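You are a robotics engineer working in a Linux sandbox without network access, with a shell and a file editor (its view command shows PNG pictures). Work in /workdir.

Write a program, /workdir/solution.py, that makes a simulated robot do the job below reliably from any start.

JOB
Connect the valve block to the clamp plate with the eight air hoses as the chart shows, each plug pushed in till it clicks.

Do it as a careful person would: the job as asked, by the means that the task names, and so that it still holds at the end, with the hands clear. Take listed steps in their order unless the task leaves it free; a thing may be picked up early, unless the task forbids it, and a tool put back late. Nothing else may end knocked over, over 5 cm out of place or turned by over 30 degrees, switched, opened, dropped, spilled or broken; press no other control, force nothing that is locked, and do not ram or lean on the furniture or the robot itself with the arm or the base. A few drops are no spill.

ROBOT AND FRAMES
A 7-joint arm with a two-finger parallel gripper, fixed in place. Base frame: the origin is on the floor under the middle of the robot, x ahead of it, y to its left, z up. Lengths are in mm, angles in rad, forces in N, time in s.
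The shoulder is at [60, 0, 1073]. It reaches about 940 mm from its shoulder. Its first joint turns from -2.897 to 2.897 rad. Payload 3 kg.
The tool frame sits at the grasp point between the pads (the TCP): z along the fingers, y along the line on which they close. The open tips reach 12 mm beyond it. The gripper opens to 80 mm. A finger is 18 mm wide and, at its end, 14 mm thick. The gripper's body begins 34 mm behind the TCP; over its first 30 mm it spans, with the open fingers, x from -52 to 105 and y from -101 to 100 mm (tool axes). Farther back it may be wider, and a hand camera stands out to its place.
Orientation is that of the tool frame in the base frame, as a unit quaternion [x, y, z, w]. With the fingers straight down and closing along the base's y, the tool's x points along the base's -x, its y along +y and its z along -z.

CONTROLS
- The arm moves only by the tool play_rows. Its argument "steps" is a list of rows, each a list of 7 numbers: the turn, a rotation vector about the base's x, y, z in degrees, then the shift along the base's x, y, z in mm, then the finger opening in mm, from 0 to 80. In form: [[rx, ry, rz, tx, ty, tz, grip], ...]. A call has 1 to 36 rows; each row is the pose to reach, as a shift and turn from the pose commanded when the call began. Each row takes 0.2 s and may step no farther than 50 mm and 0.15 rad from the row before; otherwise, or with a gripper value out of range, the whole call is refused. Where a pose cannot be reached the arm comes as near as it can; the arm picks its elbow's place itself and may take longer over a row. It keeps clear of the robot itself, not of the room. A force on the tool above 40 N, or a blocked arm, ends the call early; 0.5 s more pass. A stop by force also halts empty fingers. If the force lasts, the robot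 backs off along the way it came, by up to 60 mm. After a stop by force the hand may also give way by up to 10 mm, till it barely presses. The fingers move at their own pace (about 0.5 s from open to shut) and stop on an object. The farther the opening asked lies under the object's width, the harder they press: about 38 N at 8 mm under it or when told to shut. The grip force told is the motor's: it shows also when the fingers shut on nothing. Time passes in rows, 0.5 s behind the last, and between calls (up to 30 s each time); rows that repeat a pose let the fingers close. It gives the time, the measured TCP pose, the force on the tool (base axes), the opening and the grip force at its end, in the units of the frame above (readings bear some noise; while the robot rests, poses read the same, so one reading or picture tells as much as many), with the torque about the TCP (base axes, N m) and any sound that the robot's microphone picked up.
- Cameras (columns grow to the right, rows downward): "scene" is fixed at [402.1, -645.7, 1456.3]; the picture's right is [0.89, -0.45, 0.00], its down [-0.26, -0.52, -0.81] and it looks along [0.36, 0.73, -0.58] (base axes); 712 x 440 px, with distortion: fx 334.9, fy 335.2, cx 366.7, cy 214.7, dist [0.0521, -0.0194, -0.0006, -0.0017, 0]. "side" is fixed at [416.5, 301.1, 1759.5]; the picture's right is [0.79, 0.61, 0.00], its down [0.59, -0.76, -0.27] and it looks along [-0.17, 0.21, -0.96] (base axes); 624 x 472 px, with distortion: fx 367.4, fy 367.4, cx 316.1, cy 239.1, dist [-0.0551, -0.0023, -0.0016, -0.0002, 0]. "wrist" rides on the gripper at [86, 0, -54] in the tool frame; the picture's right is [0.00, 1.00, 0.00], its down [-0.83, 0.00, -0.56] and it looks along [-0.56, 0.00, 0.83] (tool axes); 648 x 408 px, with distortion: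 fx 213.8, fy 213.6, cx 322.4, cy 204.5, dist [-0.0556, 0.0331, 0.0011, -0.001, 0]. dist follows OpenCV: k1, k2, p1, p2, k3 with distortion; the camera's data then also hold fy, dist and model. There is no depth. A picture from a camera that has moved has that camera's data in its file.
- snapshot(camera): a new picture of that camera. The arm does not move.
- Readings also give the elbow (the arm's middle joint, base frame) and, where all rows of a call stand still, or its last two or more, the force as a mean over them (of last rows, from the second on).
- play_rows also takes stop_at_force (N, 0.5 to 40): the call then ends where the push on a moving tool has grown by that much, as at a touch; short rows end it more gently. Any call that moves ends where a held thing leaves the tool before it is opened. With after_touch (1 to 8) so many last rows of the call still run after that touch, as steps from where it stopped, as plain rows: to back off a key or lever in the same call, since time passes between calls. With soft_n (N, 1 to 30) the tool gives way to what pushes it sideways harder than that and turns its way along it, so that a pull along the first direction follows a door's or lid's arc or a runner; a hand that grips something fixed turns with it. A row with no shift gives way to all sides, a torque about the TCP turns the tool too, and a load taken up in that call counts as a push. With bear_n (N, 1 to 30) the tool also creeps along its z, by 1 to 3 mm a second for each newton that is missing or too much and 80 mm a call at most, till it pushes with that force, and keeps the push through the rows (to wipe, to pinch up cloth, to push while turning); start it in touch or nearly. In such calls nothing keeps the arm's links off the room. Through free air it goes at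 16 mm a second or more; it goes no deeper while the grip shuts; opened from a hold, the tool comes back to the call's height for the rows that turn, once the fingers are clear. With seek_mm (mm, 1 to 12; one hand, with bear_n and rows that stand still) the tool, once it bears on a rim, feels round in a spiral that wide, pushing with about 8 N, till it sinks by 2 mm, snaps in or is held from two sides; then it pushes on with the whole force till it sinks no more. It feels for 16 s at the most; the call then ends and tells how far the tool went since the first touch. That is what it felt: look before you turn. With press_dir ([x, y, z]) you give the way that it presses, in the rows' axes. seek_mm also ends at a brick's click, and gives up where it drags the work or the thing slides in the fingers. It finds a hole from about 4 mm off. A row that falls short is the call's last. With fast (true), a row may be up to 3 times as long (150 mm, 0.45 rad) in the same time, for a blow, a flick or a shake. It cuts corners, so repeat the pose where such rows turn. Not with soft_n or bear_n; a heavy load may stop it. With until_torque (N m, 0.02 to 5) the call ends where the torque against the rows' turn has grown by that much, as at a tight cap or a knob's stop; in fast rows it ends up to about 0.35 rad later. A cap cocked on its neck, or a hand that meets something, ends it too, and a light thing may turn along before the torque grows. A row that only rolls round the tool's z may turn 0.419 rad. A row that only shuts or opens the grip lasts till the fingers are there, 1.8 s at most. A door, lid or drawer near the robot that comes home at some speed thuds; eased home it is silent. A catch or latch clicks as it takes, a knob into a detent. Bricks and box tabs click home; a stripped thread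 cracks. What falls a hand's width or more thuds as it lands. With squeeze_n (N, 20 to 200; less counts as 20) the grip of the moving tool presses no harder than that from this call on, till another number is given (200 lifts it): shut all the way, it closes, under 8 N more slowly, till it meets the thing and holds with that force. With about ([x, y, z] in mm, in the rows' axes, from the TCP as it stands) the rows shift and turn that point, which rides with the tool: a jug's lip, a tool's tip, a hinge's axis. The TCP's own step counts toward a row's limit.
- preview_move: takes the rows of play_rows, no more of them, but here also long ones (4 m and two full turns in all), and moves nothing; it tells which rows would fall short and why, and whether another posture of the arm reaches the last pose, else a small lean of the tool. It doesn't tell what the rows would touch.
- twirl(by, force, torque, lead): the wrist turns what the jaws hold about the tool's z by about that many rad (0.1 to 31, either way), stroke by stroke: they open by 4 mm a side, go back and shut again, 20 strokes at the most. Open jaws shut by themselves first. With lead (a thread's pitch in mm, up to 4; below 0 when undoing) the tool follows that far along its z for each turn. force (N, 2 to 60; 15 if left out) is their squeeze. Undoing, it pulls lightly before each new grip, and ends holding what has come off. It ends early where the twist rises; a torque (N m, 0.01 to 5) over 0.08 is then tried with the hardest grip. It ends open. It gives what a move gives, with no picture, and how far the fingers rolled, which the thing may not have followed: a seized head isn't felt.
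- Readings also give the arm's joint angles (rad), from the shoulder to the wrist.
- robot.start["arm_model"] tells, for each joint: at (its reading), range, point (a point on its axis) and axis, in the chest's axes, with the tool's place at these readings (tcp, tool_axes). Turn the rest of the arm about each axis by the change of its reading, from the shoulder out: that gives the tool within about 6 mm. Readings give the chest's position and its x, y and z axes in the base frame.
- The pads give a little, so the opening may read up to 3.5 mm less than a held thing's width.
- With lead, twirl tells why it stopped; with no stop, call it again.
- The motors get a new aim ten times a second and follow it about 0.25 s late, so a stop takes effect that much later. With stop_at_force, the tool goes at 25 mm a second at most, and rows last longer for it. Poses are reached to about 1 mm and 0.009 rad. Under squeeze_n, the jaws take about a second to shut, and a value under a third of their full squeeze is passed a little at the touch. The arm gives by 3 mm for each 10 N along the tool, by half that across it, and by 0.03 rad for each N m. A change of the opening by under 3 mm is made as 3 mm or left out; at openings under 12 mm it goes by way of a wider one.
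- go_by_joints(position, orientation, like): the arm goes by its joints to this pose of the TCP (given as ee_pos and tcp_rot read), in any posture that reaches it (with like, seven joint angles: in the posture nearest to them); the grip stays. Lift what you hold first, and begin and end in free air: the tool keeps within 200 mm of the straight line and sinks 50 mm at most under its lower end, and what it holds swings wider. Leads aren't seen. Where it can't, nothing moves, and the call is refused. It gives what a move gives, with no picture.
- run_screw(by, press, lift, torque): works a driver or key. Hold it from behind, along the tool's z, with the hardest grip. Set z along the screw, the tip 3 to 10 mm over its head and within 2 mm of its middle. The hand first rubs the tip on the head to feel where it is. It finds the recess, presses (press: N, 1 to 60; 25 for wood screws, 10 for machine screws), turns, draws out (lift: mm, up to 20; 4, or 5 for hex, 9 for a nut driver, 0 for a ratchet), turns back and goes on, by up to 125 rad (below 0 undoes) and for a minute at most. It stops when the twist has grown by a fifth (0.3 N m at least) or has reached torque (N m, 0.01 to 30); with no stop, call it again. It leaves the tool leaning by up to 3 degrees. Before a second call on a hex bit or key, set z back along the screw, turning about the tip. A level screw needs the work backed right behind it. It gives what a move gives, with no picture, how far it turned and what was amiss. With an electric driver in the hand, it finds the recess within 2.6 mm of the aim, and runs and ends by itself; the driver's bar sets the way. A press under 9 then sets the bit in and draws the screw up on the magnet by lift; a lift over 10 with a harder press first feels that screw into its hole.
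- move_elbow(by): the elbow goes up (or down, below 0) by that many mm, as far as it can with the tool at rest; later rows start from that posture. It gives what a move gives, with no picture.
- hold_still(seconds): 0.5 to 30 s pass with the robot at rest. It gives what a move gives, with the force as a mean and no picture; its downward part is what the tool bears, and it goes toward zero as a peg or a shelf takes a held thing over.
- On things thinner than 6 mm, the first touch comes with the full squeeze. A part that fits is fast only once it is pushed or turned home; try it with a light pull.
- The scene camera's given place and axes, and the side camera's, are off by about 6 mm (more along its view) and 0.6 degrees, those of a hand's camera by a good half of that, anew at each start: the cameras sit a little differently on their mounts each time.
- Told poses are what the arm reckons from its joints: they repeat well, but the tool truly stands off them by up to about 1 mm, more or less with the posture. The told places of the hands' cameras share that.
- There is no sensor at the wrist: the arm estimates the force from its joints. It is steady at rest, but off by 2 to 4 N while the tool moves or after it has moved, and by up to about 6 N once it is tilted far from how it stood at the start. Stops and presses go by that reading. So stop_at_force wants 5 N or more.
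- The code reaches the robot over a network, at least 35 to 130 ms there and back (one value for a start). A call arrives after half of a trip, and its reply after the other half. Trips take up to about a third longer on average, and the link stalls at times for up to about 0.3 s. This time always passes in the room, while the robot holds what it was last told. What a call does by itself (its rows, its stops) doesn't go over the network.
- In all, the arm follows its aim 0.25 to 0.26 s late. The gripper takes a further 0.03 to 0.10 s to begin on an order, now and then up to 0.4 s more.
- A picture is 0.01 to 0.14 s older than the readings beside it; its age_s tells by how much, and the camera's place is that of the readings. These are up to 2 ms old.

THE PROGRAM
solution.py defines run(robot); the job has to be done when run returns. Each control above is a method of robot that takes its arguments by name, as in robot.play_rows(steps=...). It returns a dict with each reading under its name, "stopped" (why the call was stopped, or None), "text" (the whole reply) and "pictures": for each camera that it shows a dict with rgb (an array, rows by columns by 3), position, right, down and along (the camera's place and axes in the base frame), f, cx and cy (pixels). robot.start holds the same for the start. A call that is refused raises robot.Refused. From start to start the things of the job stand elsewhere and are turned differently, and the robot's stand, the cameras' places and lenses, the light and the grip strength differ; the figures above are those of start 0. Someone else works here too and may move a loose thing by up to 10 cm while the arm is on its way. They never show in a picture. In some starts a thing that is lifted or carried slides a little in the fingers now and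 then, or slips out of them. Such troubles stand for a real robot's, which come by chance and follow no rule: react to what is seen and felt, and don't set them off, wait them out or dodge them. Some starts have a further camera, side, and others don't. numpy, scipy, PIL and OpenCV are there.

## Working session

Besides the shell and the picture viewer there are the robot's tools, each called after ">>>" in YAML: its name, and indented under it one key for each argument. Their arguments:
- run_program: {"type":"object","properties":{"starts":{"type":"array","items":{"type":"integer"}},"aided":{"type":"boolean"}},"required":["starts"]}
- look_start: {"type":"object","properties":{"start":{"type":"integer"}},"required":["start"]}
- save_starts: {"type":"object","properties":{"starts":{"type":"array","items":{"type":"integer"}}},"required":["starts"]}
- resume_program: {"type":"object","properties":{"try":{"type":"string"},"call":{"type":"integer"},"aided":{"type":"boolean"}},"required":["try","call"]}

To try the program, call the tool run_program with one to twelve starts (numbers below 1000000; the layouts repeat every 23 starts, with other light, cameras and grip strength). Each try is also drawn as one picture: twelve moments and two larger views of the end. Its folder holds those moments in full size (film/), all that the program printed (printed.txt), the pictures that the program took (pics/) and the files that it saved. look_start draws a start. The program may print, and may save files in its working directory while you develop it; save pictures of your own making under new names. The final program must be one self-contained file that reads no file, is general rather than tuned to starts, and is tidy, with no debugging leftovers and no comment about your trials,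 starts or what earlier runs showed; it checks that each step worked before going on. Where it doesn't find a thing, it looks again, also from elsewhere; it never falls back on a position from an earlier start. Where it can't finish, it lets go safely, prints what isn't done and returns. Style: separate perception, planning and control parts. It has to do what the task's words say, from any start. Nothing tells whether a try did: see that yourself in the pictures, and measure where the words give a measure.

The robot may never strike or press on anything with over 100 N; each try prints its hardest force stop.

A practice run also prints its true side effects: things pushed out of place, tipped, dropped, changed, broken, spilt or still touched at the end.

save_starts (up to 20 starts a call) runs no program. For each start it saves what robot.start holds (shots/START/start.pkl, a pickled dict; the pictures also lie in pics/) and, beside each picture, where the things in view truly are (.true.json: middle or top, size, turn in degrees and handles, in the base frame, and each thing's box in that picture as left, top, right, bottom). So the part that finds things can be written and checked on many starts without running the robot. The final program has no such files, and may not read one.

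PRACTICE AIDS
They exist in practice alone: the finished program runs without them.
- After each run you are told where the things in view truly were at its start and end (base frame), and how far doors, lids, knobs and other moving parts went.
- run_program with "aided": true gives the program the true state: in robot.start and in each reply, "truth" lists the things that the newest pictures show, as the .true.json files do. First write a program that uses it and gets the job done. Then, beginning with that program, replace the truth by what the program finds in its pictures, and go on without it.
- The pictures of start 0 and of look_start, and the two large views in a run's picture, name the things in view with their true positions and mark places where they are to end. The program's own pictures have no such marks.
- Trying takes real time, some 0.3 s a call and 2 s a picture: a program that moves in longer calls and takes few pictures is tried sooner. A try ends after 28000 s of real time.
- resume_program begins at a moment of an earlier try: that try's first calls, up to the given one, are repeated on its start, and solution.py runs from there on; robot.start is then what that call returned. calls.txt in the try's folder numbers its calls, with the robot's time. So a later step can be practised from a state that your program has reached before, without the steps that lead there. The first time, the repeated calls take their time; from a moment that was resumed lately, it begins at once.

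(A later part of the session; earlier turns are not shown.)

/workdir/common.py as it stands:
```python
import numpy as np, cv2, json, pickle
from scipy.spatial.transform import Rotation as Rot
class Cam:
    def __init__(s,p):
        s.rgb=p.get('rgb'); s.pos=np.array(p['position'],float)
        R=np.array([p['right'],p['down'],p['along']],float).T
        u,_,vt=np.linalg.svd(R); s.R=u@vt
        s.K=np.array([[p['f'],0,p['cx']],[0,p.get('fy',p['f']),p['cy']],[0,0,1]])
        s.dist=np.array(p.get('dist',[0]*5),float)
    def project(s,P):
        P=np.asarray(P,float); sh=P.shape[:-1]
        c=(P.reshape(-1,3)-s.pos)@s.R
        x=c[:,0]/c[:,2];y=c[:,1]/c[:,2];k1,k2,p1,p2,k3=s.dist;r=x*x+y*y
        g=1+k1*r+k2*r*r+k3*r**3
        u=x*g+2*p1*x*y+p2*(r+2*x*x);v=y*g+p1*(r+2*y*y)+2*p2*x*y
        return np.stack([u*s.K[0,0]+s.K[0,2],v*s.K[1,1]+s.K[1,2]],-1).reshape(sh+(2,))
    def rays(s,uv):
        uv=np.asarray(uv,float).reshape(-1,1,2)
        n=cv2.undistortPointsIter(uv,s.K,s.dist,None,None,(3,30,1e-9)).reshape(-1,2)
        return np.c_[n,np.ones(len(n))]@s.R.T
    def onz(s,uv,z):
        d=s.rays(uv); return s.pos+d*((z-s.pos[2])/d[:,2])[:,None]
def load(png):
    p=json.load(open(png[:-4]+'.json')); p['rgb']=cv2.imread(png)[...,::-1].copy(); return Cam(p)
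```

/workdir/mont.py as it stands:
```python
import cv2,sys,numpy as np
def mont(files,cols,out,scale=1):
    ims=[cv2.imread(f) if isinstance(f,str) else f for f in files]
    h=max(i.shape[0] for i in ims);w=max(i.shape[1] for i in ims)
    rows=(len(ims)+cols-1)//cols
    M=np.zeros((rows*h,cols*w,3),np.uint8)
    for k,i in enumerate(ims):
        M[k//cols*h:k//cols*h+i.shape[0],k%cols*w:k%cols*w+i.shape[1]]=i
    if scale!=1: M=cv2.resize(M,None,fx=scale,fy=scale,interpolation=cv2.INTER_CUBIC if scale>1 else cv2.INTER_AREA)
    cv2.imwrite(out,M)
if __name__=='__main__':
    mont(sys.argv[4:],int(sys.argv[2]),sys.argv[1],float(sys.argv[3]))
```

View /workdir/v/a.png

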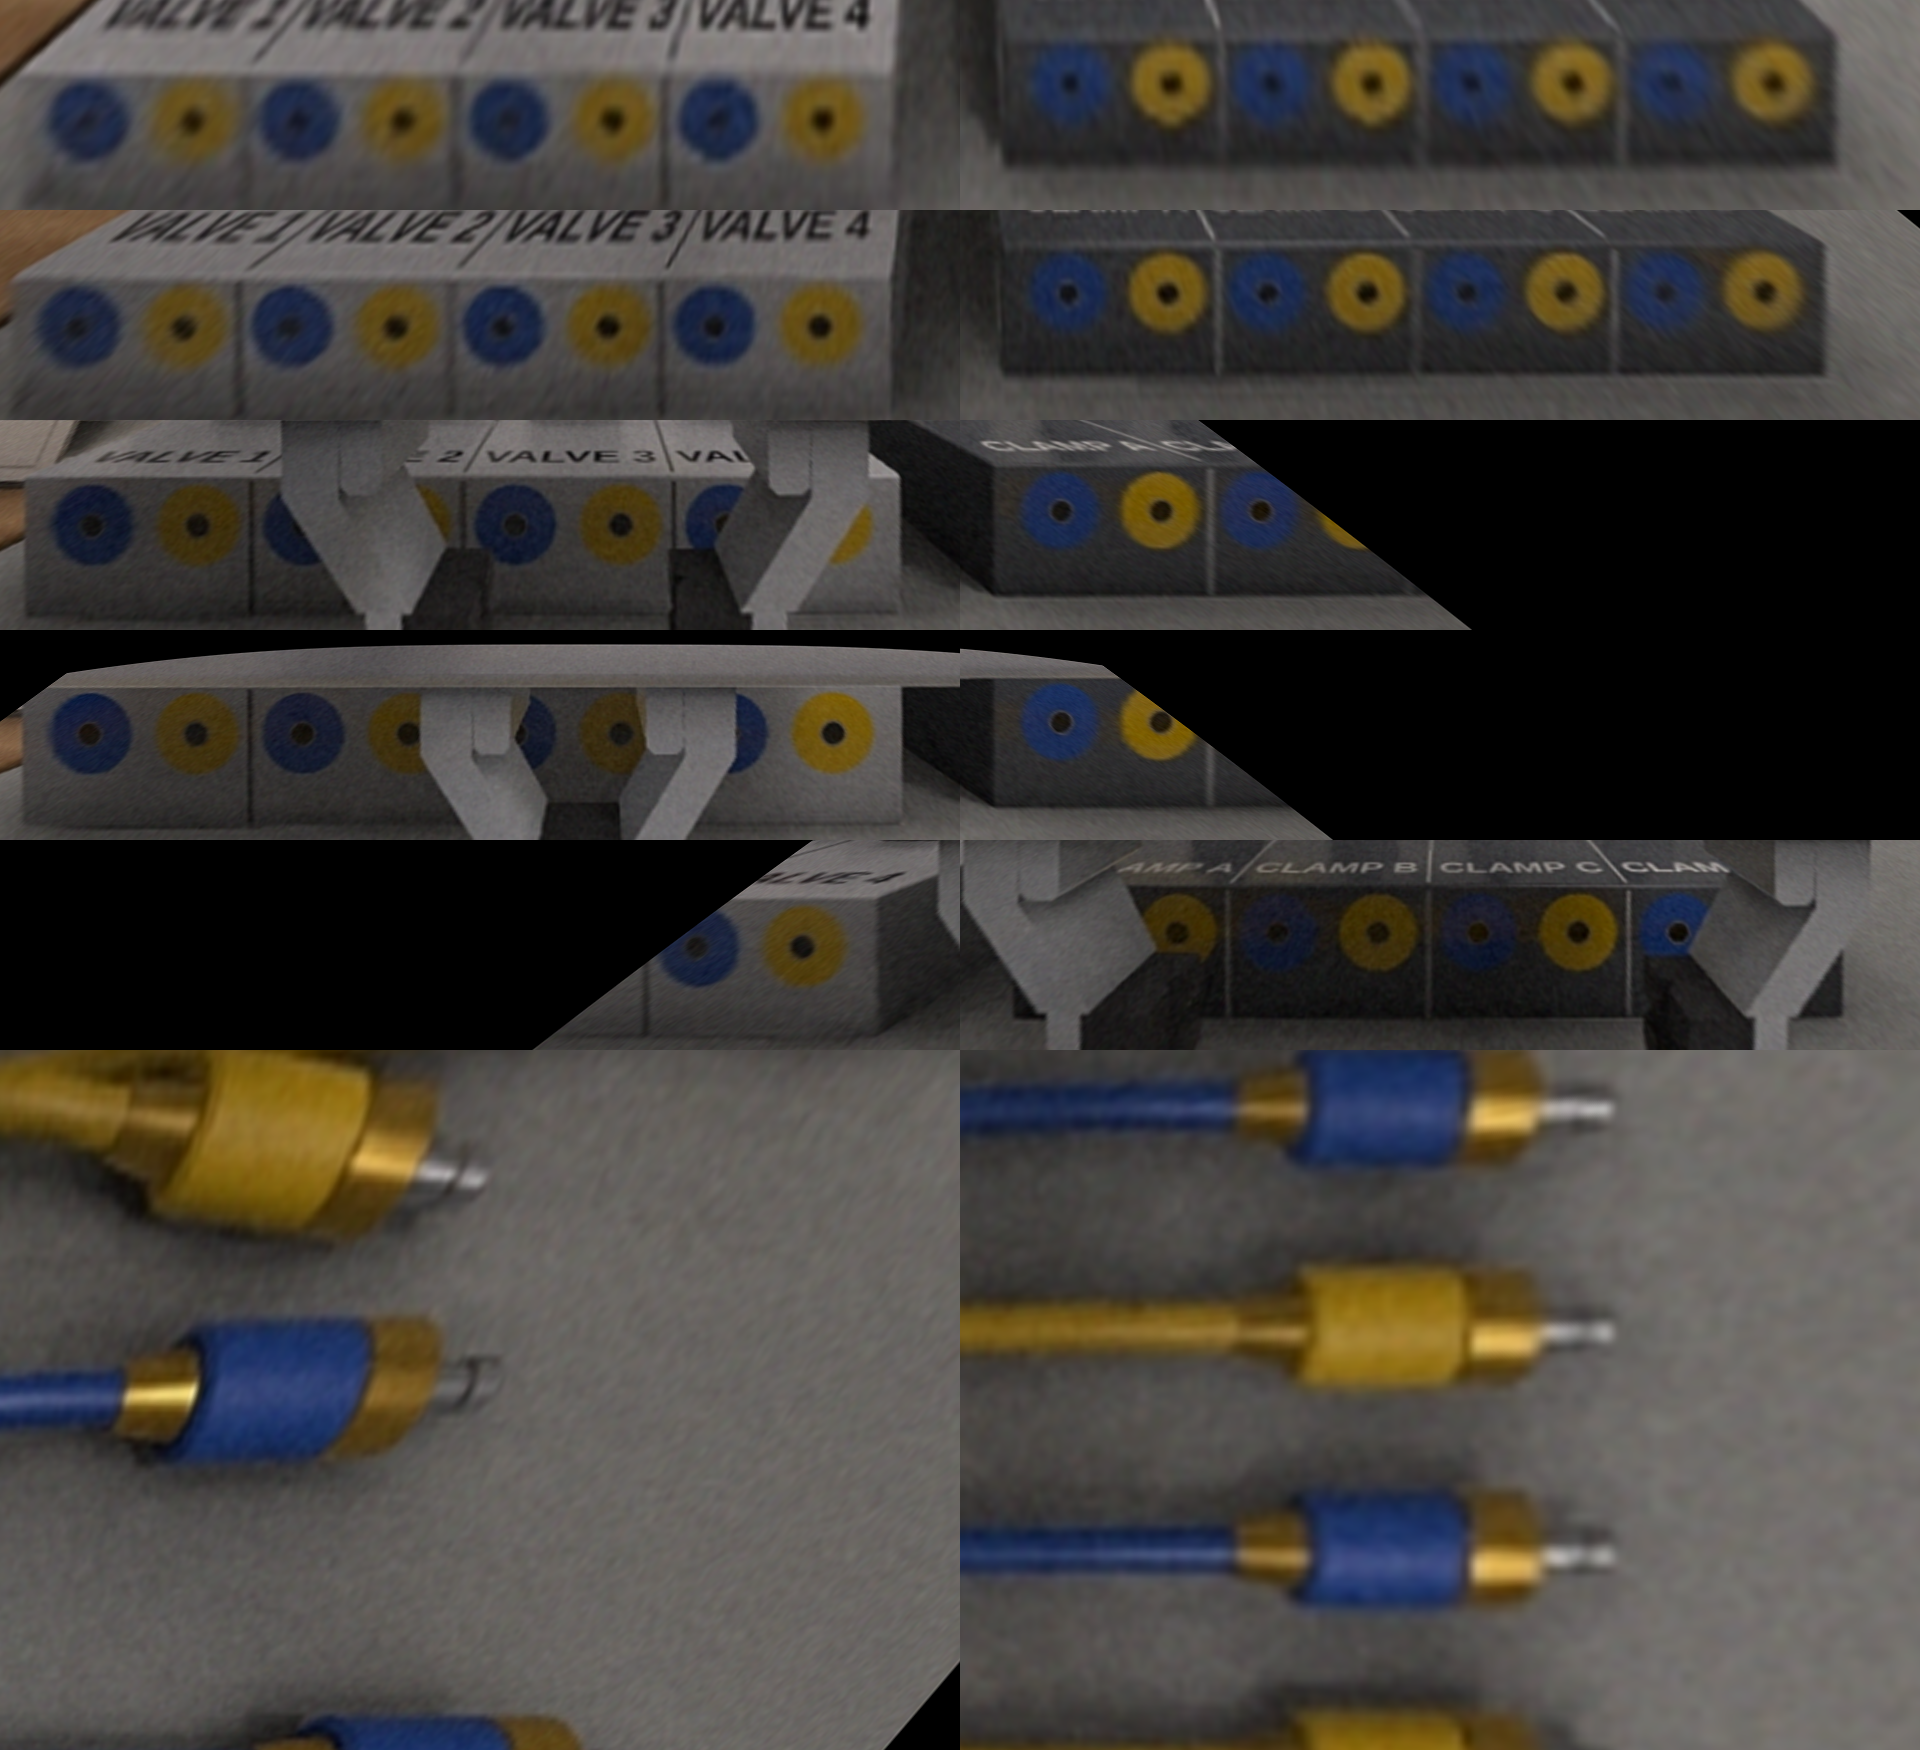

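```bash
cd /workdir; cat > exp_head.py <<'E'
import numpy as np, time, pickle, cv2
from scipy.spatial.transform import Rotation as Rot
def tool(yaw,pitch=0,roll=0):
    return Rot.from_euler('z',yaw,degrees=True)*Rot.from_euler('y',-pitch,degrees=True)*Rot.from_euler('x',roll,degrees=True)*Rot.from_quat([0,1,0,0])
class Arm:
    def __init__(s,robot):
        s.robot=robot; s.last=robot.start; s.p=np.array(s.last['ee_pos']); s.R=Rot.from_quat(s.last['tcp_rot']); s.g=s.last['opening']; s.shots=[]
    def move(s,p=None,R=None,g=None,step=45,hold=0,**kw):
        R=s.R if R is None else R; g=s.g if g is None else g; p=s.p if p is None else p
        d=np.array(p)-s.p; rv=(R*s.R.inv()).as_rotvec()
        n=int(max(1,np.ceil(np.linalg.norm(d)/step),np.ceil(np.linalg.norm(rv)/0.14)))
        rows=[[*np.degrees(rv*k/n),*(d*k/n),g] for k in range(1,n+1)]
        rows+=[rows[-1]]*hold
        t=time.time()
        s.last=r=s.robot.play_rows(steps=[[float(x) for x in r] for r in rows],**kw)
        print('t',r['t'],'aim',np.round(p,1),'at',r['ee_pos'],'F',r['force'],'T',r['torque'],'o',r['opening'],r['grip_force'],r['stopped'],{k:v for k,v in r.items() if k not in('t','ee_pos','force','torque','opening','grip_force','stopped','text','tcp_rot','joint angles','elbow','chest position','chest axes','truth','pictures',"joints allow a turn about the tool's z of")},'%.1fs'%(time.time()-t))
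        s.p=np.array(p,float); s.R=R; s.g=g
        if r['stopped']: print(r['text'][:600]); s.p=np.array(r['ee_pos'])
        return s.last
    def snap(s,cam='wrist'):
        r=s.robot.snapshot(camera=cam); p=dict(r['pictures'][cam]); p['reading']={k:v for k,v in s.last.items() if k not in('pictures',)}; p['truth']=r.get('truth'); p['cam']=cam
        s.shots.append(p); pickle.dump(s.shots,open('shots.pkl','wb')); return p
E
cat exp_head.py > solution.py; cat >> solution.py <<'E'
def run(robot):
    a=Arm(robot)
    for p,R,g in [([280,480,1100],tool(90,-10),80),([280,560,1000],tool(90),80),([280,620,900],tool(90),80),([120,660,860],tool(90),80),([440,650,860],tool(90),80),
       ([440,620,870],tool(130),60),([120,620,870],tool(50),40),([280,620,870],tool(90,25),20),([280,620,900],tool(90,0,20),0),([280,620,900],tool(90,0,-20),80),
       ([280,640,1000],tool(90,35),80),([280,500,1000],tool(90,-25),80)]:
        a.move(p,R,g,hold=2); a.snap()
E
```

```text
(no output)
```

>>> run_program:
  starts: [0]

```text
start 0: the program ran to its end; ended at 29 s after 24 calls; force stops 0; side effects: none; picture: runs/005_start0/film.png
truly, at the start (base frame, mm): blue air hose middle [270.0, 423.0, 744.0]; blue hose plug middle [10.0, 419.0, 747.0], turned -89.0 degrees; blue hose plug middle [530.0, 428.0, 747.0], turned -90.0 degrees; yellow air hose middle [280.0, 456.0, 744.0]; yellow hose plug middle [20.0, 456.0, 747.0], turned -92.0 degrees; yellow hose plug middle [540.0, 456.0, 747.0], turned -92.0 degrees; blue air hose middle [280.0, 484.0, 744.0]; blue hose plug middle [20.0, 484.0, 747.0], turned -95.0 degrees; blue hose plug middle [540.0, 484.0, 747.0], turned -107.0 degrees; yellow air hose middle [280.0, 512.0, 744.0]; yellow hose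 plug middle [20.0, 512.0, 747.0], turned -92.0 degrees; yellow hose plug middle [540.0, 512.0, 747.0], turned -92.0 degrees; blue air hose middle [280.0, 540.0, 744.0]; blue hose plug middle [20.0, 540.0, 747.0], turned -95.0 degrees; blue hose plug middle [540.0, 540.0, 747.0], turned -104.0 degrees; yellow air hose middle [356.0, 596.0, 747.0]
truly, at the end (base frame, mm): blue air hose middle [270.0, 423.0, 744.0]; blue hose plug middle [10.0, 419.0, 747.0], turned -89.0 degrees; blue hose plug middle [530.0, 428.0, 747.0], turned -90.0 degrees; yellow air hose middle [280.0, 456.0, 744.0]; yellow hose plug middle [20.0, 456.0, 747.0], turned -92.0 degrees; yellow hose plug middle [540.0, 456.0, 747.0], turned -92.0 degrees; blue air hose middle [280.0, 484.0, 744.0]; blue hose plug middle [20.0, 484.0, 747.0], turned -95.0 degrees; blue hose plug middle [540.0, 484.0, 747.0], turned -107.0 degrees; yellow air hose middle [280.0, 512.0, 744.0]; yellow hose plug middle [20.0, 512.0, 747.0], turned -92.0 degrees; yellow hose plug middle [540.0, 512.0, 747.0], turned -92.0 degrees; blue air hose middle [280.0, 540.0, 744.0]; blue hose plug middle [20.0, 540.0, 747.0], turned -95.0 degrees; blue hose plug middle [540.0, 540.0, 747.0], turned -104.0 degrees; yellow air hose middle [356.0, 596.0, 747.0]
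t 3.4 aim [ 280  480 1100] at [280.4, 480.3, 1099.6] F [1.9, -2.8, 0.5] T [0.16, 0.17, 0.03] o 80.0 0.0 None {'mean force': [1.52, -2.1, 0.08]} 2.4s
t 5.2 aim [ 280  560 1000] at [279.9, 559.6, 1000.5] F [1.0, -1.6, 0.2] T [0.27, 0.2, 0.09] o 80.0 0.1 None {'mean force': [1.66, -0.91, -0.46]} 1.6s
t 7.0 aim [280 620 900] at [280.2, 620.0, 899.8] F [2.0, -0.7, 0.7] T [0.13, 0.2, 0.18] o 80.0 0.0 None {'mean force': [1.97, -0.39, 0.24]} 1.6s
t 9.0 aim [120 660 860] at [119.9, 660.1, 860.0] F [1.0, -0.1, 0.2] T [0.04, 0.19, 0.08] o 80.0 0.0 None {'mean force': [0.93, -0.38, -0.08]} 1.9s
t 11.8 aim [440 650 860] at [440.3, 650.0, 859.7] F [3.0, -0.6, -2.0] T [0.05, 0.31, 0.03] o 80.0 0.1 None {'mean force': [3.66, -0.72, -1.8]} 2.9s
t 14.0 aim [440 620 870] at [440.0, 620.1, 870.3] F [2.2, -0.4, 1.4] T [-0.04, 0.3, 0.11] o 60.0 0.1 None {'mean force': [1.91, -0.56, 1.14]} 2.0s
t 17.2 aim [120 620 870] at [120.2, 619.7, 869.5] F [2.7, -0.4, -1.2] T [0.13, 0.3, 0.08] o 40.1 0.0 None {'mean force': [1.95, -0.79, -0.26]} 1.6s
t 19.6 aim [280 620 870] at [280.6, 619.8, 870.4] F [1.6, -2.6, -0.5] T [0.16, 0.21, 0.09] o 19.9 0.0 None {'mean force': [1.89, -2.88, -0.26]} 2.3s
t 21.6 aim [280 620 900] at [280.3, 620.3, 900.1] F [1.1, -1.2, -0.5] T [-0.03, 0.28, 0.1] o 0.0 29.5 None {'mean force': [0.96, -1.65, -0.06]} 2.0s
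t 23.8 aim [280 620 900] at [280.4, 620.4, 899.9] F [0.9, -1.7, 1.1] T [0.3, 0.24, 0.17] o 80.0 0.0 None {'mean force': [1.64, -1.54, 0.72]} 1.9s
t 26.2 aim [ 280  640 1000] at [279.9, 639.7, 999.7] F [0.7, -1.0, 0.3] T [0.08, -0.01, 0.07] o 80.0 0.2 None {'mean force': [0.73, -1.49, 0.79]} 2.2s
t 29.0 aim [ 280  500 1000] at [280.4, 499.5, 1000.1] F [2.4, 0.8, 0.9] T [-0.32, 0.33, 0.07] o 80.0 0.0 None {'mean force': [1.94, -0.08, 0.64]} 2.8s
```

```bash
cd /workdir; cat > ba0.py <<'E'
from common import *
from mont import mont
from scipy.optimize import least_squares
import sys
shots=pickle.load(open('runs/005_start0/shots.pkl','rb'))
print({k:v for k,v in shots[0].items() if k not in('rgb','reading')})
mont([s['rgb'][...,::-1] for s in shots],3,'v/a.png')
def chroma(rgb):
    f=rgb.astype(np.float32); m=np.median(f.reshape(-1,3),0); f=f/m*m.mean()
    return ((f[...,0]+f[...,1])/2-f[...,2])/(f.mean(-1)+15)
guess=[(-10+35.3*k,697,770) for k in range(8)]+[(315+33.4*k,688,772) for k in range(8)]
obs=[]
for i,s in enumerate(shots[:11]):
    c=Cam(s); ch=chroma(c.rgb)
    for k,g in enumerate(guess):
        sg=1 if k%2 else -1
        t=np.arange(-24,24.1,.5); X,Z=np.meshgrid(t,t)
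        P=np.stack([g[0]+X,g[1]+0*X,g[2]+Z],-1); uv=c.project(P).astype(np.float32)
        if uv.min()<0 or uv[...,0].max()>647 or uv[...,1].max()>375: continue
        im=cv2.remap(ch*sg,uv[...,0],uv[...,1],cv2.INTER_LINEAR)
        tt=np.arange(-16,16.1,.5); r=np.hypot(*np.meshgrid(tt,tt)); T=(np.clip(13.3-r,0,1)*np.clip(r-3,0,1)).astype(np.float32)
        m=cv2.matchTemplate(im,T,cv2.TM_CCOEFF_NORMED); _,v,_,(x,y)=cv2.minMaxLoc(m)
        if v<.88 or min(x,y)==0 or max(x,y)==m.shape[0]-1: continue
        dx=(m[y,x-1]-m[y,x+1])/2/(m[y,x-1]-2*m[y,x]+m[y,x+1]);dy=(m[y-1,x]-m[y+1,x])/2/(m[y-1,x]-2*m[y,x]+m[y+1,x])
        p=np.array(g)+[(x+dx)/2-8,0,(y+dy)/2-8]
        obs.append((i,k,c.project(p)))
print(len(obs),np.bincount([o[0] for o in obs]))
def cam(i,x):
    c=Cam(shots[i]); Rt=Rot.from_quat(shots[i]['reading']['tcp_rot']).as_matrix()
    c.pos=c.pos+Rt@x[:3]; c.R=c.R@Rot.from_rotvec(x[3:6]/1000).as_matrix(); return c
def res(x):
    cs={i:cam(i,x) for i in range(11)}; P=x[6:].reshape(-1,3)
    return np.concatenate([cs[i].project(P[k])-uv for i,k,uv in obs])
r=least_squares(res,np.r_[np.zeros(6),np.ravel(guess)],loss='soft_l1',f_scale=.3)
print(r.x[:6].round(2),np.std(r.fun)); P=r.x[6:].reshape(-1,3); print(P.round(2)); print(np.linalg.norm(np.diff(P,axis=0),axis=1).round(2))
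e=r.fun.reshape(-1,2); I=np.array([o[0] for o in obs])
for i in range(11): print(i,e[I==i].mean(0).round(2),e[I==i].std(0).round(2))
for s in shots:
    Rt=Rot.from_quat(s['reading']['tcp_rot']).as_matrix(); c=Cam(s)
    print((Rt.T@(c.pos-s['reading']['ee_pos'])).round(2),Rot.from_matrix(Rt.T@c.R).as_rotvec(degrees=True).round(2))
E
python3 ba0.py
```

```text
{'position': array([ 280.4,  404.9, 1168.4]), 'right': array([-1.    ,  0.0018,  0.0037]), 'down': array([0.0032, 0.9122, 0.4098]), 'along': array([-0.0027,  0.4099, -0.9122]), 'f': 213.8, 'cx': 322.4, 'cy': 204.5, 'fy': 213.6, 'dist': array([-0.0556,  0.0331,  0.0011, -0.001 ,  0.    ]), 'model': 'radial', 'age_s': 0.034, 'truth': None, 'cam': 'wrist'}
70 [ 0  3  7  1  8  8  7 14  9  4  9]
[-1.24 -3.92 -2.76  2.81  2.25  0.38] 0.14844391659147443
[[ -2.74 697.13 764.47]
 [ 34.13 691.22 771.03]
 [ 68.02 691.46 770.73]
 [102.08 691.62 770.73]
 [136.21 691.78 770.47]
 [170.19 691.84 770.46]
 [204.21 691.97 770.3 ]
 [238.31 691.79 770.65]
 [320.22 692.47 769.98]
 [354.23 692.46 770.09]
 [388.34 692.63 769.89]
 [422.38 692.74 769.91]
 [456.44 692.8  769.84]
 [490.4  692.95 769.84]
 [524.55 693.15 769.63]
 [558.58 693.16 769.85]]
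[37.91 33.9  34.05 34.14 33.98 34.02 34.1  81.92 34.01 34.12 34.04 34.06
 33.96 34.15 34.03]
0 [nan nan] [nan nan]
1 [0.22 0.22] [0.05 0.04]
2 [ 0.02 -0.05] [0.05 0.04]
3 [-0.04 -0.51] [0. 0.]
4 [0.01 0.08] [0.2  0.04]
5 [0.01 0.07] [0.1  0.08]
6 [-0.02 -0.03] [0.02 0.02]
7 [-0.15 -0.08] [0.1  0.14]
8 [0.26 0.06] [0.13 0.05]
9 [ 0.14 -0.15] [0.07 0.05]
10 [-0.04  0.01] [0.07 0.04]
[ 86.18   0.15 -54.69] [-26.75 -26.78  87.08]
[ 85.98   0.   -54.18] [-26.8  -26.82  87.05]
[ 85.78   0.52 -54.38] [-26.78 -26.84  87.1 ]
[ 8.568e+01 -3.000e-02 -5.438e+01] [-26.9  -26.74  87.12]
[ 85.78   0.32 -54.48] [-26.77 -26.8   87.09]
[ 86.14  -0.22 -54.2 ] [-26.82 -26.79  87.2 ]
[ 86.37   0.32 -54.51] [-26.75 -26.74  87.  ]
[ 85.24   0.57 -54.07] [-26.81 -26.75  87.17]
[ 86.06   0.55 -54.17] [-26.76 -26.78  87.12]
[ 85.9   -0.27 -54.4 ] [-26.77 -26.7   87.08]
[ 8.541e+01  5.000e-02 -5.376e+01] [-26.74 -26.82  87.04]
[ 86.14   0.2  -54.63] [-26.8  -26.87  87.11]/workdir/ba0.py:37: RuntimeWarning: Mean of empty slice.
  for i in range(11): print(i,e[I==i].mean(0).round(2),e[I==i].std(0).round(2))
numpy/_core/_methods.py:136: RuntimeWarning: invalid value encountered in divide
  ret = um.true_divide(
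numpy/_core/_methods.py:222: RuntimeWarning: Degrees of freedom <= 0 for slice
  ret = _var(a, axis=axis, dtype=dtype, out=out, ddof=ddof,
numpy/_core/_methods.py:180: RuntimeWarning: invalid value encountered in divide
  arrmean = um.true_divide(arrmean, div, out=arrmean,
numpy/_core/_methods.py:211: RuntimeWarning: invalid value encountered in divide
  ret = um.true_divide(
```

View /workdir/v/a.png

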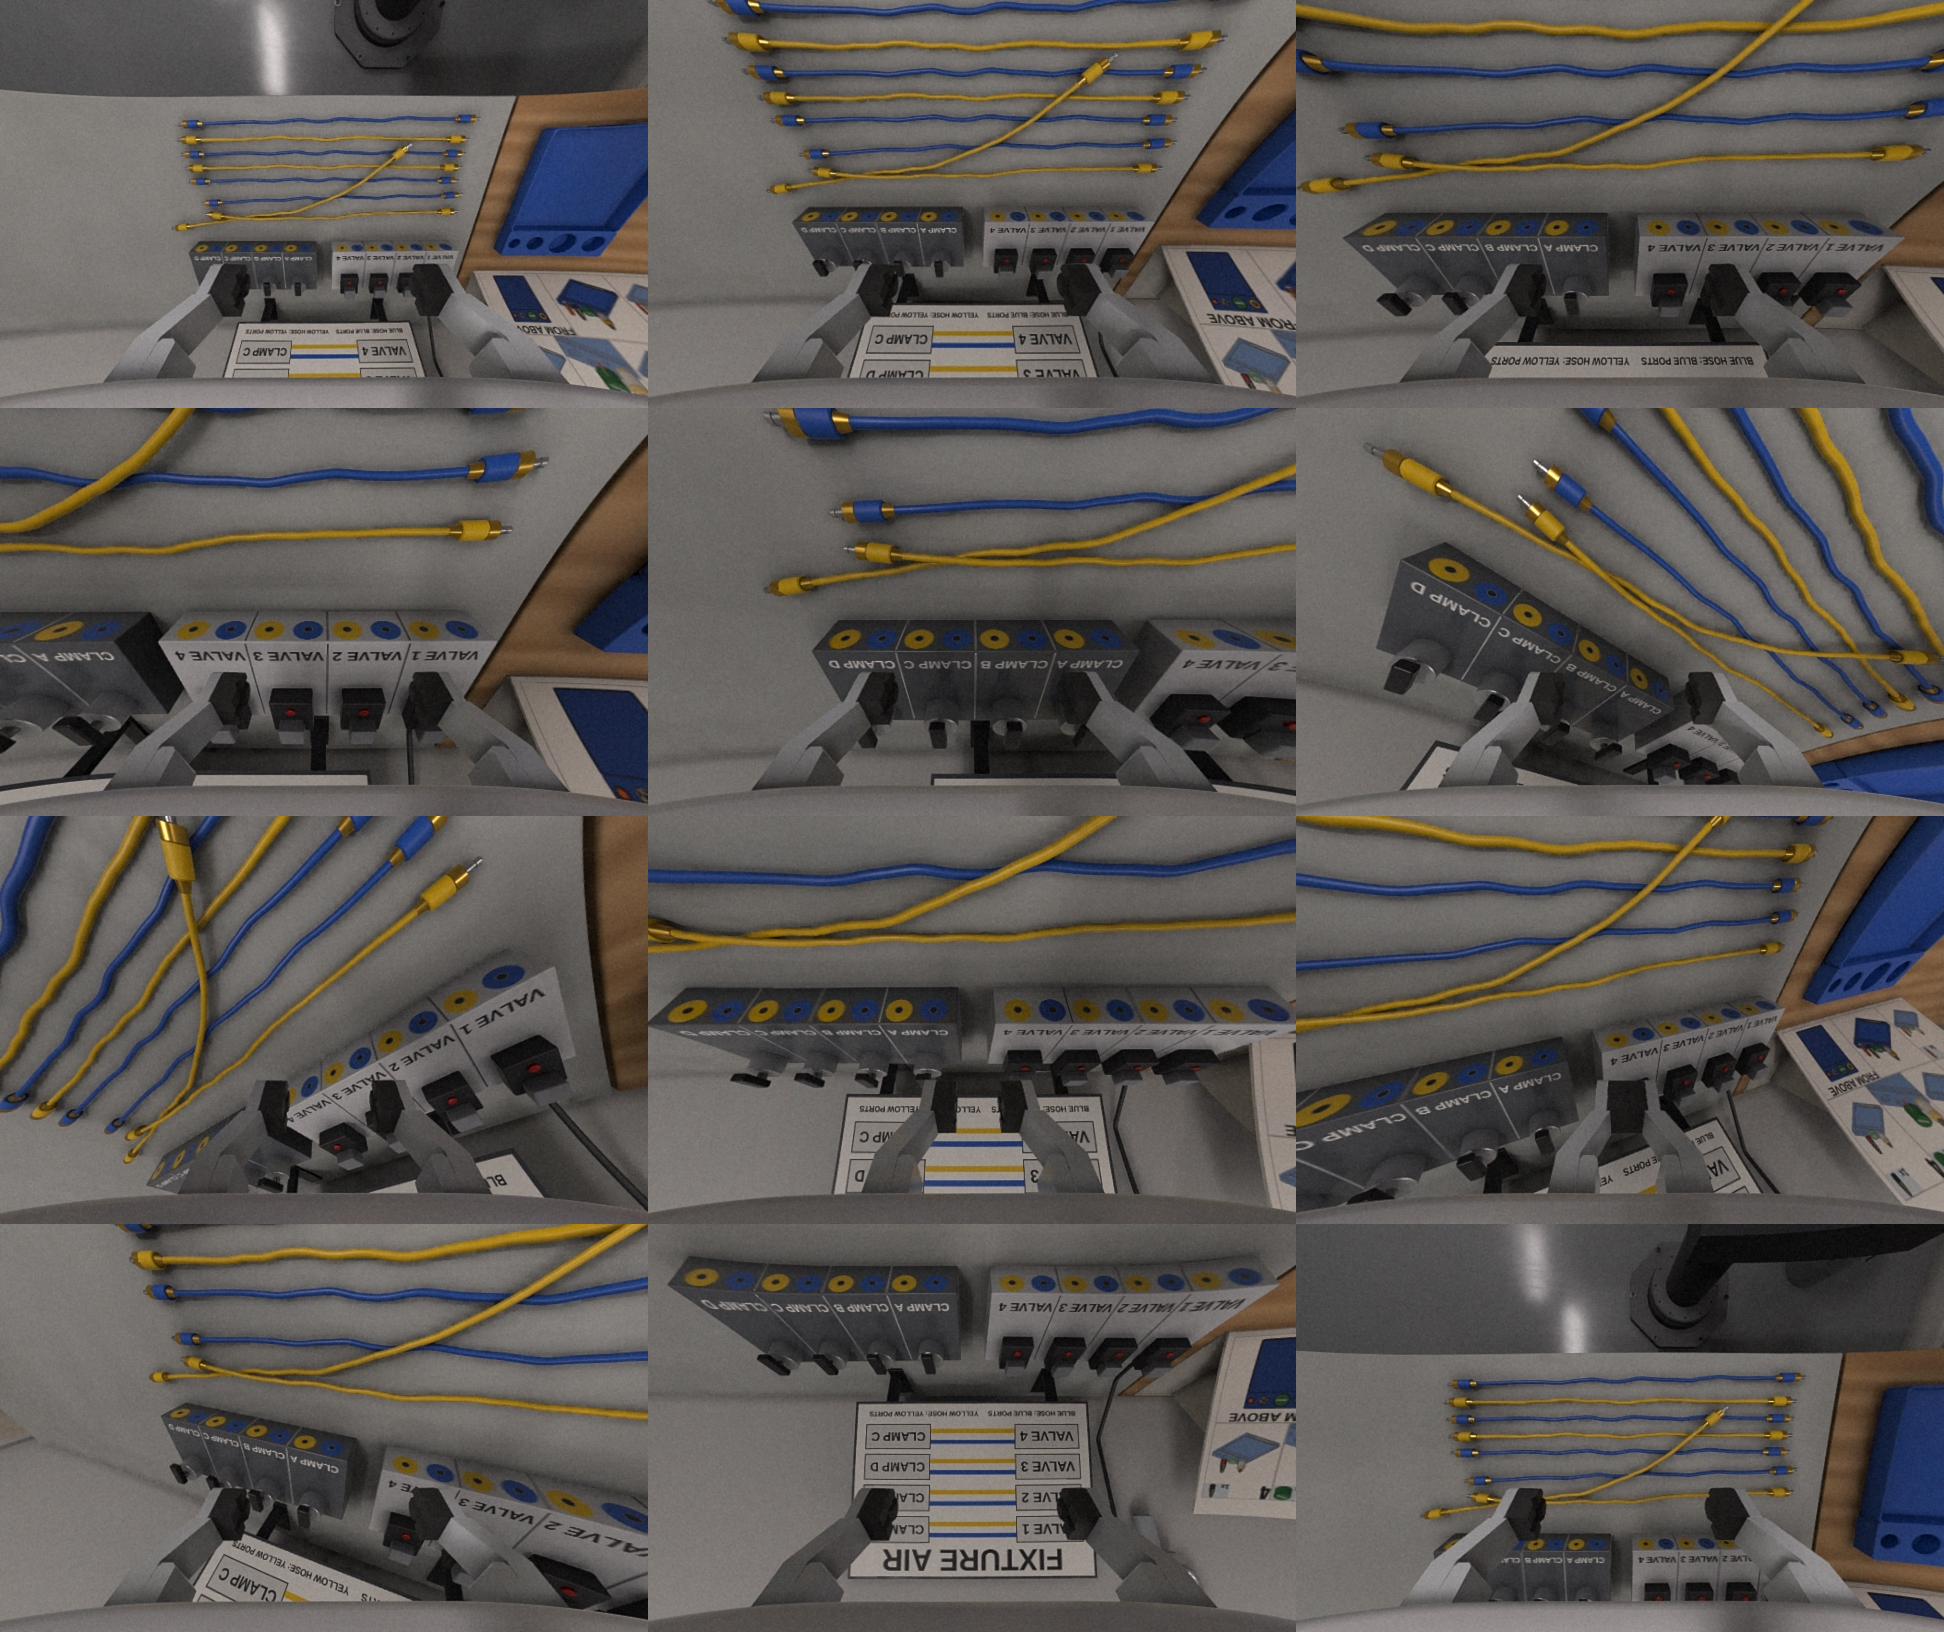

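```bash
cd /workdir; cat exp_head.py > solution.py; cat >> solution.py <<'E'
def run(robot):
    a=Arm(robot)
    a.move([280,500,1000],tool(90),22)
    a.move([25,540,800],tool(180),22); a.snap()
    a.move([25,540,765]); a.snap()
    a.move([25,540,753.5],stop_at_force=10); a.snap()
    a.move(g=0,hold=3); a.snap()
    a.move([25,540,800]); a.snap()
    a.move([68,640,800],tool(90),step=20); a.snap(); a.snap('side')
    a.move([68,655,776.5],hold=2); a.snap()
    for y in (661,663,665,667,669,671,673,675,677,679,681):
        r=a.move([68,y,776.5],hold=2)
        if 'click' in r['text']: print(r['text']); break
    a.snap()
    a.move([68,a.p[1]-5,776.5],hold=2)
    a.move([68,a.p[1]+2,776.5],hold=2)
    a.move(g=20,hold=2); a.snap()
    a.move(a.p+[0,0,100]); a.snap(); a.snap('side')
    a.move([280,500,1050],tool(90,-10),80); a.snap()
E
```

```text
(no output)
```

>>> run_program:
  starts: [0]
  aided: true

```text
start 0: the program ran to its end; ended at 38 s after 37 calls; force stops 0; side effects: none; picture: runs/006_start0/film.png
truly, at the start (base frame, mm): blue air hose middle [270.0, 423.0, 744.0]; blue hose plug middle [10.0, 419.0, 747.0], turned -89.0 degrees; blue hose plug middle [530.0, 428.0, 747.0], turned -90.0 degrees; yellow air hose middle [280.0, 456.0, 744.0]; yellow hose plug middle [20.0, 456.0, 747.0], turned -92.0 degrees; yellow hose plug middle [540.0, 456.0, 747.0], turned -92.0 degrees; blue air hose middle [280.0, 484.0, 744.0]; blue hose plug middle [20.0, 484.0, 747.0], turned -95.0 degrees; blue hose plug middle [540.0, 484.0, 747.0], turned -107.0 degrees; yellow air hose middle [280.0, 512.0, 744.0]; yellow hose plug middle [20.0, 512.0, 747.0], turned -92.0 degrees; yellow hose plug middle [540.0, 512.0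, 747.0], turned -92.0 degrees; blue air hose middle [280.0, 540.0, 744.0]; blue hose plug middle [20.0, 540.0, 747.0], turned -95.0 degrees; blue hose plug middle [540.0, 540.0, 747.0], turned -104.0 degrees; yellow air hose middle [356.0, 596.0, 747.0]
truly, at the end (base frame, mm): blue air hose middle [270.0, 423.0, 744.0]; blue hose plug middle [10.0, 419.0, 747.0], turned -89.0 degrees; blue hose plug middle [530.0, 428.0, 747.0], turned -90.0 degrees; yellow air hose middle [280.0, 456.0, 744.0]; yellow hose plug middle [20.0, 456.0, 747.0], turned -92.0 degrees; yellow hose plug middle [540.0, 456.0, 747.0], turned -92.0 degrees; blue air hose middle [280.0, 484.0, 744.0]; blue hose plug middle [20.0, 484.0, 747.0], turned -95.0 degrees; blue hose plug middle [540.0, 484.0, 747.0], turned -107.0 degrees; yellow air hose middle [280.0, 512.0, 744.0]; yellow hose plug middle [20.0, 510.0, 748.0], turned -97.0 degrees; yellow hose plug middle [540.0, 512.0, 748.0], turned -116.0 degrees; blue air hose middle [280.0, 541.0, 744.0]; blue hose plug middle [20.0, 545.0, 747.0], turned -92.0 degrees; blue hose plug middle [540.0, 543.0, 747.0], turned 90.0 degrees; yellow air hose middle [356.0, 596.0, 747.0]
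776.5] at [67.8, 654.0, 777.0] F [2.6, -2.8, 1.4] T [0.16, 0.3, 0.19] o 0.0 29.5 None {'mean force': [1.81, -1.76, 0.91]} 1.3s
t 17.3 aim [ 68.  661.  776.5] at [68.2, 660.0, 777.6] F [2.3, -1.3, -0.2] T [0.1, 0.15, 0.06] o 0.0 29.5 None {'mean force': [2.18, -1.39, 0.22]} 1.4s
t 18.6 aim [ 68.  663.  776.5] at [68.1, 662.2, 776.5] F [2.4, -1.5, -0.7] T [0.14, 0.17, 0.1] o 0.0 29.3 None {'mean force': [2.25, -1.46, -0.85]} 1.7s
t 19.8 aim [ 68.  665.  776.5] at [68.4, 664.0, 776.9] F [1.2, -0.9, 0.0] T [0.06, 0.16, 0.15] o 0.0 29.5 None {'mean force': [1.32, -0.96, -0.08]} 1.5s
t 21.0 aim [ 68.  667.  776.5] at [68.3, 666.0, 776.9] F [1.1, -1.7, 0.8] T [0.21, -0.01, 0.24] o 0.0 29.1 None {'mean force': [1.05, -1.62, 0.83]} 1.5s
t 22.3 aim [ 68.  669.  776.5] at [67.8, 667.9, 776.9] F [1.8, -1.7, 0.3] T [0.16, 0.03, 0.16] o 0.0 29.9 None {'mean force': [1.78, -1.46, 0.35]} 0.9s
t 23.5 aim [ 68.  671.  776.5] at [67.8, 670.3, 777.1] F [0.6, -1.0, 0.2] T [-0.02, 0.0, 0.06] o 0.0 29.5 None {'mean force': [0.64, -1.02, 0.2]} 0.6s
t 24.8 aim [ 68.  673.  776.5] at [67.9, 672.3, 777.2] F [0.9, -3.0, -0.1] T [0.24, 0.03, 0.1] o 0.0 29.6 None {'mean force': [0.8, -2.94, -0.18]} 1.3s
t 26.0 aim [ 68.  675.  776.5] at [67.9, 674.7, 777.1] F [1.7, -1.6, -0.5] T [0.12, 0.12, 0.0] o 0.0 29.5 None {'mean force': [1.58, -1.6, -0.35]} 0.9s
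t 27.2 aim [ 68.  677.  776.5] at [68.4, 675.5, 777.0] F [0.9, -2.7, -0.7] T [0.21, 0.13, 0.14] o 0.0 29.6 None {'mean force': [0.89, -2.73, -0.68]} 0.8s
t 28.5 aim [ 68.  679.  776.5] at [68.3, 677.6, 777.2] F [2.5, -1.9, 0.0] T [0.19, 0.28, 0.2] o 0.0 29.7 None {'mean force': [2.5, -1.92, -0.02]} 0.8s
t 29.7 aim [ 68.  681.  776.5] at [68.2, 679.8, 776.8] F [2.2, -1.5, -0.3] T [0.12, 0.21, 0.11] o 0.0 29.7 None {'mean force': [2.22, -1.52, -0.33]} 0.7s
t 31.1 aim [ 68.  676.  776.5] at [68.0, 674.7, 777.2] F [1.5, -1.4, 0.8] T [0.16, 0.39, 0.05] o 0.0 29.7 None {'mean force': [1.42, -1.51, 0.71]} 0.9s
t 32.3 aim [ 68.  678.  776.5] at [68.0, 676.9, 777.0] F [1.3, -0.2, -0.4] T [0.0, 0.12, 0.14] o 0.0 28.7 None {'mean force': [1.39, -0.12, -0.48]} 0.8s
t 33.8 aim [ 68.  678.  776.5] at [68.0, 676.9, 777.0] F [1.4, -0.2, -0.4] T [0.01, 0.11, 0.14] o 19.9 0.1 None {'mean force': [1.35, -0.14, -0.41]} 0.8s
t 35.2 aim [ 68.  678.  876.5] at [68.3, 676.7, 876.9] F [0.9, -1.7, 1.6] T [0.19, 0.27, 0.07] o 19.9 0.1 None {} 1.3s
t 37.9 aim [ 280  500 1050] at [280.5, 499.0, 1050.6] F [2.6, -1.1, 0.3] T [0.08, 0.19, 0.03] o 79.8 0.0 None {} 2.0s
```

```bash
cd /workdir; head -24 runs/006_start0/printed.txt | cut -c1-220;  python3 mont.py v/a.png 3 1 $(ls runs/006_start0/pics/*wrist.png | tail -n +2 | head -6)
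```

```text
t 3.0 aim [ 280  500 1000] at [280.2, 500.9, 999.6] F [2.6, -2.6, -0.4] T [0.24, 0.26, 0.05] o 21.9 0.0 None {} 1.9s
t 6.1 aim [ 25 540 800] at [24.9, 540.2, 800.5] F [1.4, -0.6, 1.7] T [0.07, 0.06, 0.16] o 21.9 0.0 None {} 1.9s
t 7.1 aim [ 25 540 765] at [24.8, 540.7, 765.1] F [1.8, -0.1, -0.1] T [-0.07, 0.3, 0.09] o 21.9 0.1 None {} 1.3s
t 8.4 aim [ 25.  540.  753.5] at [25.0, 540.8, 764.1] F [1.9, -2.6, -1.0] T [0.36, 0.29, 0.18] o 21.9 0.0 stopped in row 1: the force on the tool changed by as much as was asked; the commanded pose now lies on the row's 
t: 8.4
ee_pos: [25.0, 540.8, 764.1]
tcp_rot: [1.0, -0.002, 0.0, 0.001]
force: [1.9, -2.6, -1.0]
torque: [0.36, 0.29, 0.18]
opening: 21.9
grip_force: 0.0
joint angles: [1.182, 0.611, 0.398, 2.183, -0.546, 0.445, -1.122]
elbow: [123.1, 237.8, 1287.9]
joints allow a turn about the tool's z of: [4.189, -2.793]
chest position: [0.0, -0.0, 1072.8]
chest axes: [[1.0, 0.0, 0.0], [0.0, 1.0, 0.0001], [0.0, -0.0001, 1.0]]
stopped in row 1: the force on the tool changed by as much as was asked; the commanded pose now lies on the row's line, as far along as the tool got
t 10.2 aim [ 25.  540.8 764.1] at [24.7, 540.2, 766.0] F [1.8, 0.0, 2.8] T [0.13, 0.47, 0.12] o 0.0 29.8 None {'mean force': [2.09, -0.71, 2.5]} 2.2s
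t 11.2 aim [ 25 540 800] at [25.1, 538.4, 800.8] F [1.7, -1.2, -0.4] T [0.03, 0.25, -0.04] o 0.0 29.3 None {} 1.6s
t 14.4 aim [ 68 640 800] at [67.9, 639.2, 800.9] F [0.3, -1.1, -0.4] T [0.18, 0.08, 0.18] o 0.0 29.7 None {} 1.9s
t 16.0 aim [ 68.  655.  776.5] at [67.8, 654.0, 777.0] F [2.6, -2.8, 1.4] T [0.16, 0.3, 0.19] o 0.0 29.5 None {'mean force': [1.81, -1.76, 0.91]} 1.3s
t 17.3 aim [ 68.  661.  776.5] at [68.2, 660.0, 777.6] F [2.3, -1.3, -0.2] T [0.1, 0.15, 0.06] o 0.0 29.5 None {'mean force': [2.18, -1.39, 0.22]} 1.4s
t 18.6 aim [ 68.  663.  776.5] at [68.1, 662.2, 776.5] F [2.4, -1.5, -0.7] T [0.14, 0.17, 0.1] o 0.0 29.3 None {'mean force': [2.25, -1.46, -0.85]} 1.7s
t 19.8 aim [ 68.  665.  776.5] at [68.4, 664.0, 776.9] F [1.2, -0.9, 0.0] T [0.06, 0.16, 0.15] o 0.0 29.5 None {'mean force': [1.32, -0.96, -0.08]} 1.5s
```

View /workdir/v/a.png

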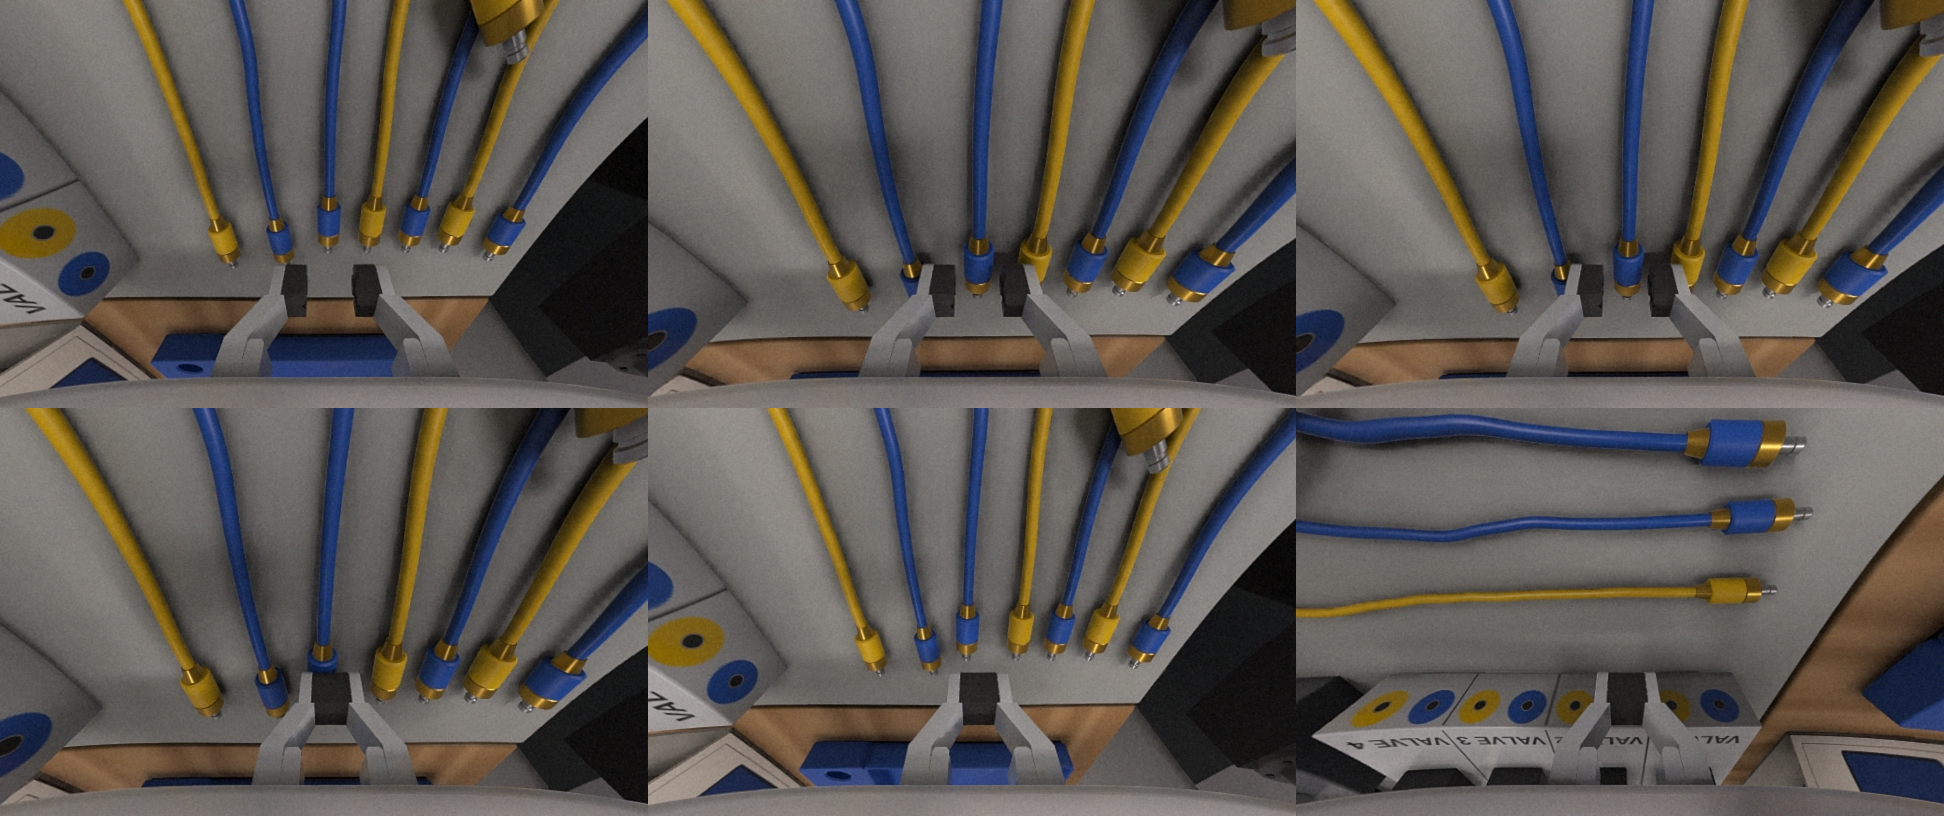

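```bash
cd /workdir; python3 - <<'E'
from common import *
s=pickle.load(open('runs/006_start0/shots.pkl','rb'))[0]
c=Cam(s); Rt=Rot.from_quat(s['reading']['tcp_rot']).as_matrix(); x=np.array([-1.24,-3.92,-2.76,2.81,2.25,.38])
c.pos=c.pos+Rt@x[:3]; c.R=c.R@Rot.from_rotvec(x[3:6]/1000).as_matrix()
print(c.onz([[223,240],[280,241],[329,221],[373,221],[416,221]],747.5).round(1))
E
cat exp_head.py > solution.py; cat >> solution.py <<'E'
def run(robot):
    a=Arm(robot)
    a.move([280,500,1000],tool(90),24)
    a.move([13,575,800],tool(180),24)
    a.move([13,575,765])
    a.move([13,575,753.5],stop_at_force=10); a.snap()
    a.move(g=0,hold=3); a.snap()
    a.move([13,575,800]); a.snap()
    a.move([68,640,800],tool(90),step=20); a.snap(); a.snap('side')
    a.move([68,655,776.5],hold=2); a.snap()
    for y in (661,663,665,667,669,671,673,675,677,679,681):
        r=a.move([68,y,776.5],hold=2)
        if 'click' in r['text']: print(r['text']); break
    a.snap()
    a.move([68,a.p[1]-5,776.5],hold=2)
    a.move([68,a.p[1]+2,776.5],hold=2)
    a.move(g=20,hold=2); a.snap()
    a.move(a.p+[0,0,100]); a.snap(); a.snap('side')
    a.move([280,500,1050],tool(90,-10),80); a.snap()
E
```

```text
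[[  5.6 614.2 747.5]
 [  4.8 574.  747.5]
 [ 22.6 540.  747.5]
 [ 22.5 511.2 747.5]
 [ 22.4 482.4 747.5]]
```

```bash
cd /workdir; sed -i 's/\[13,575,/[7,574.5,/' solution.py
```

```text
(no output)
```

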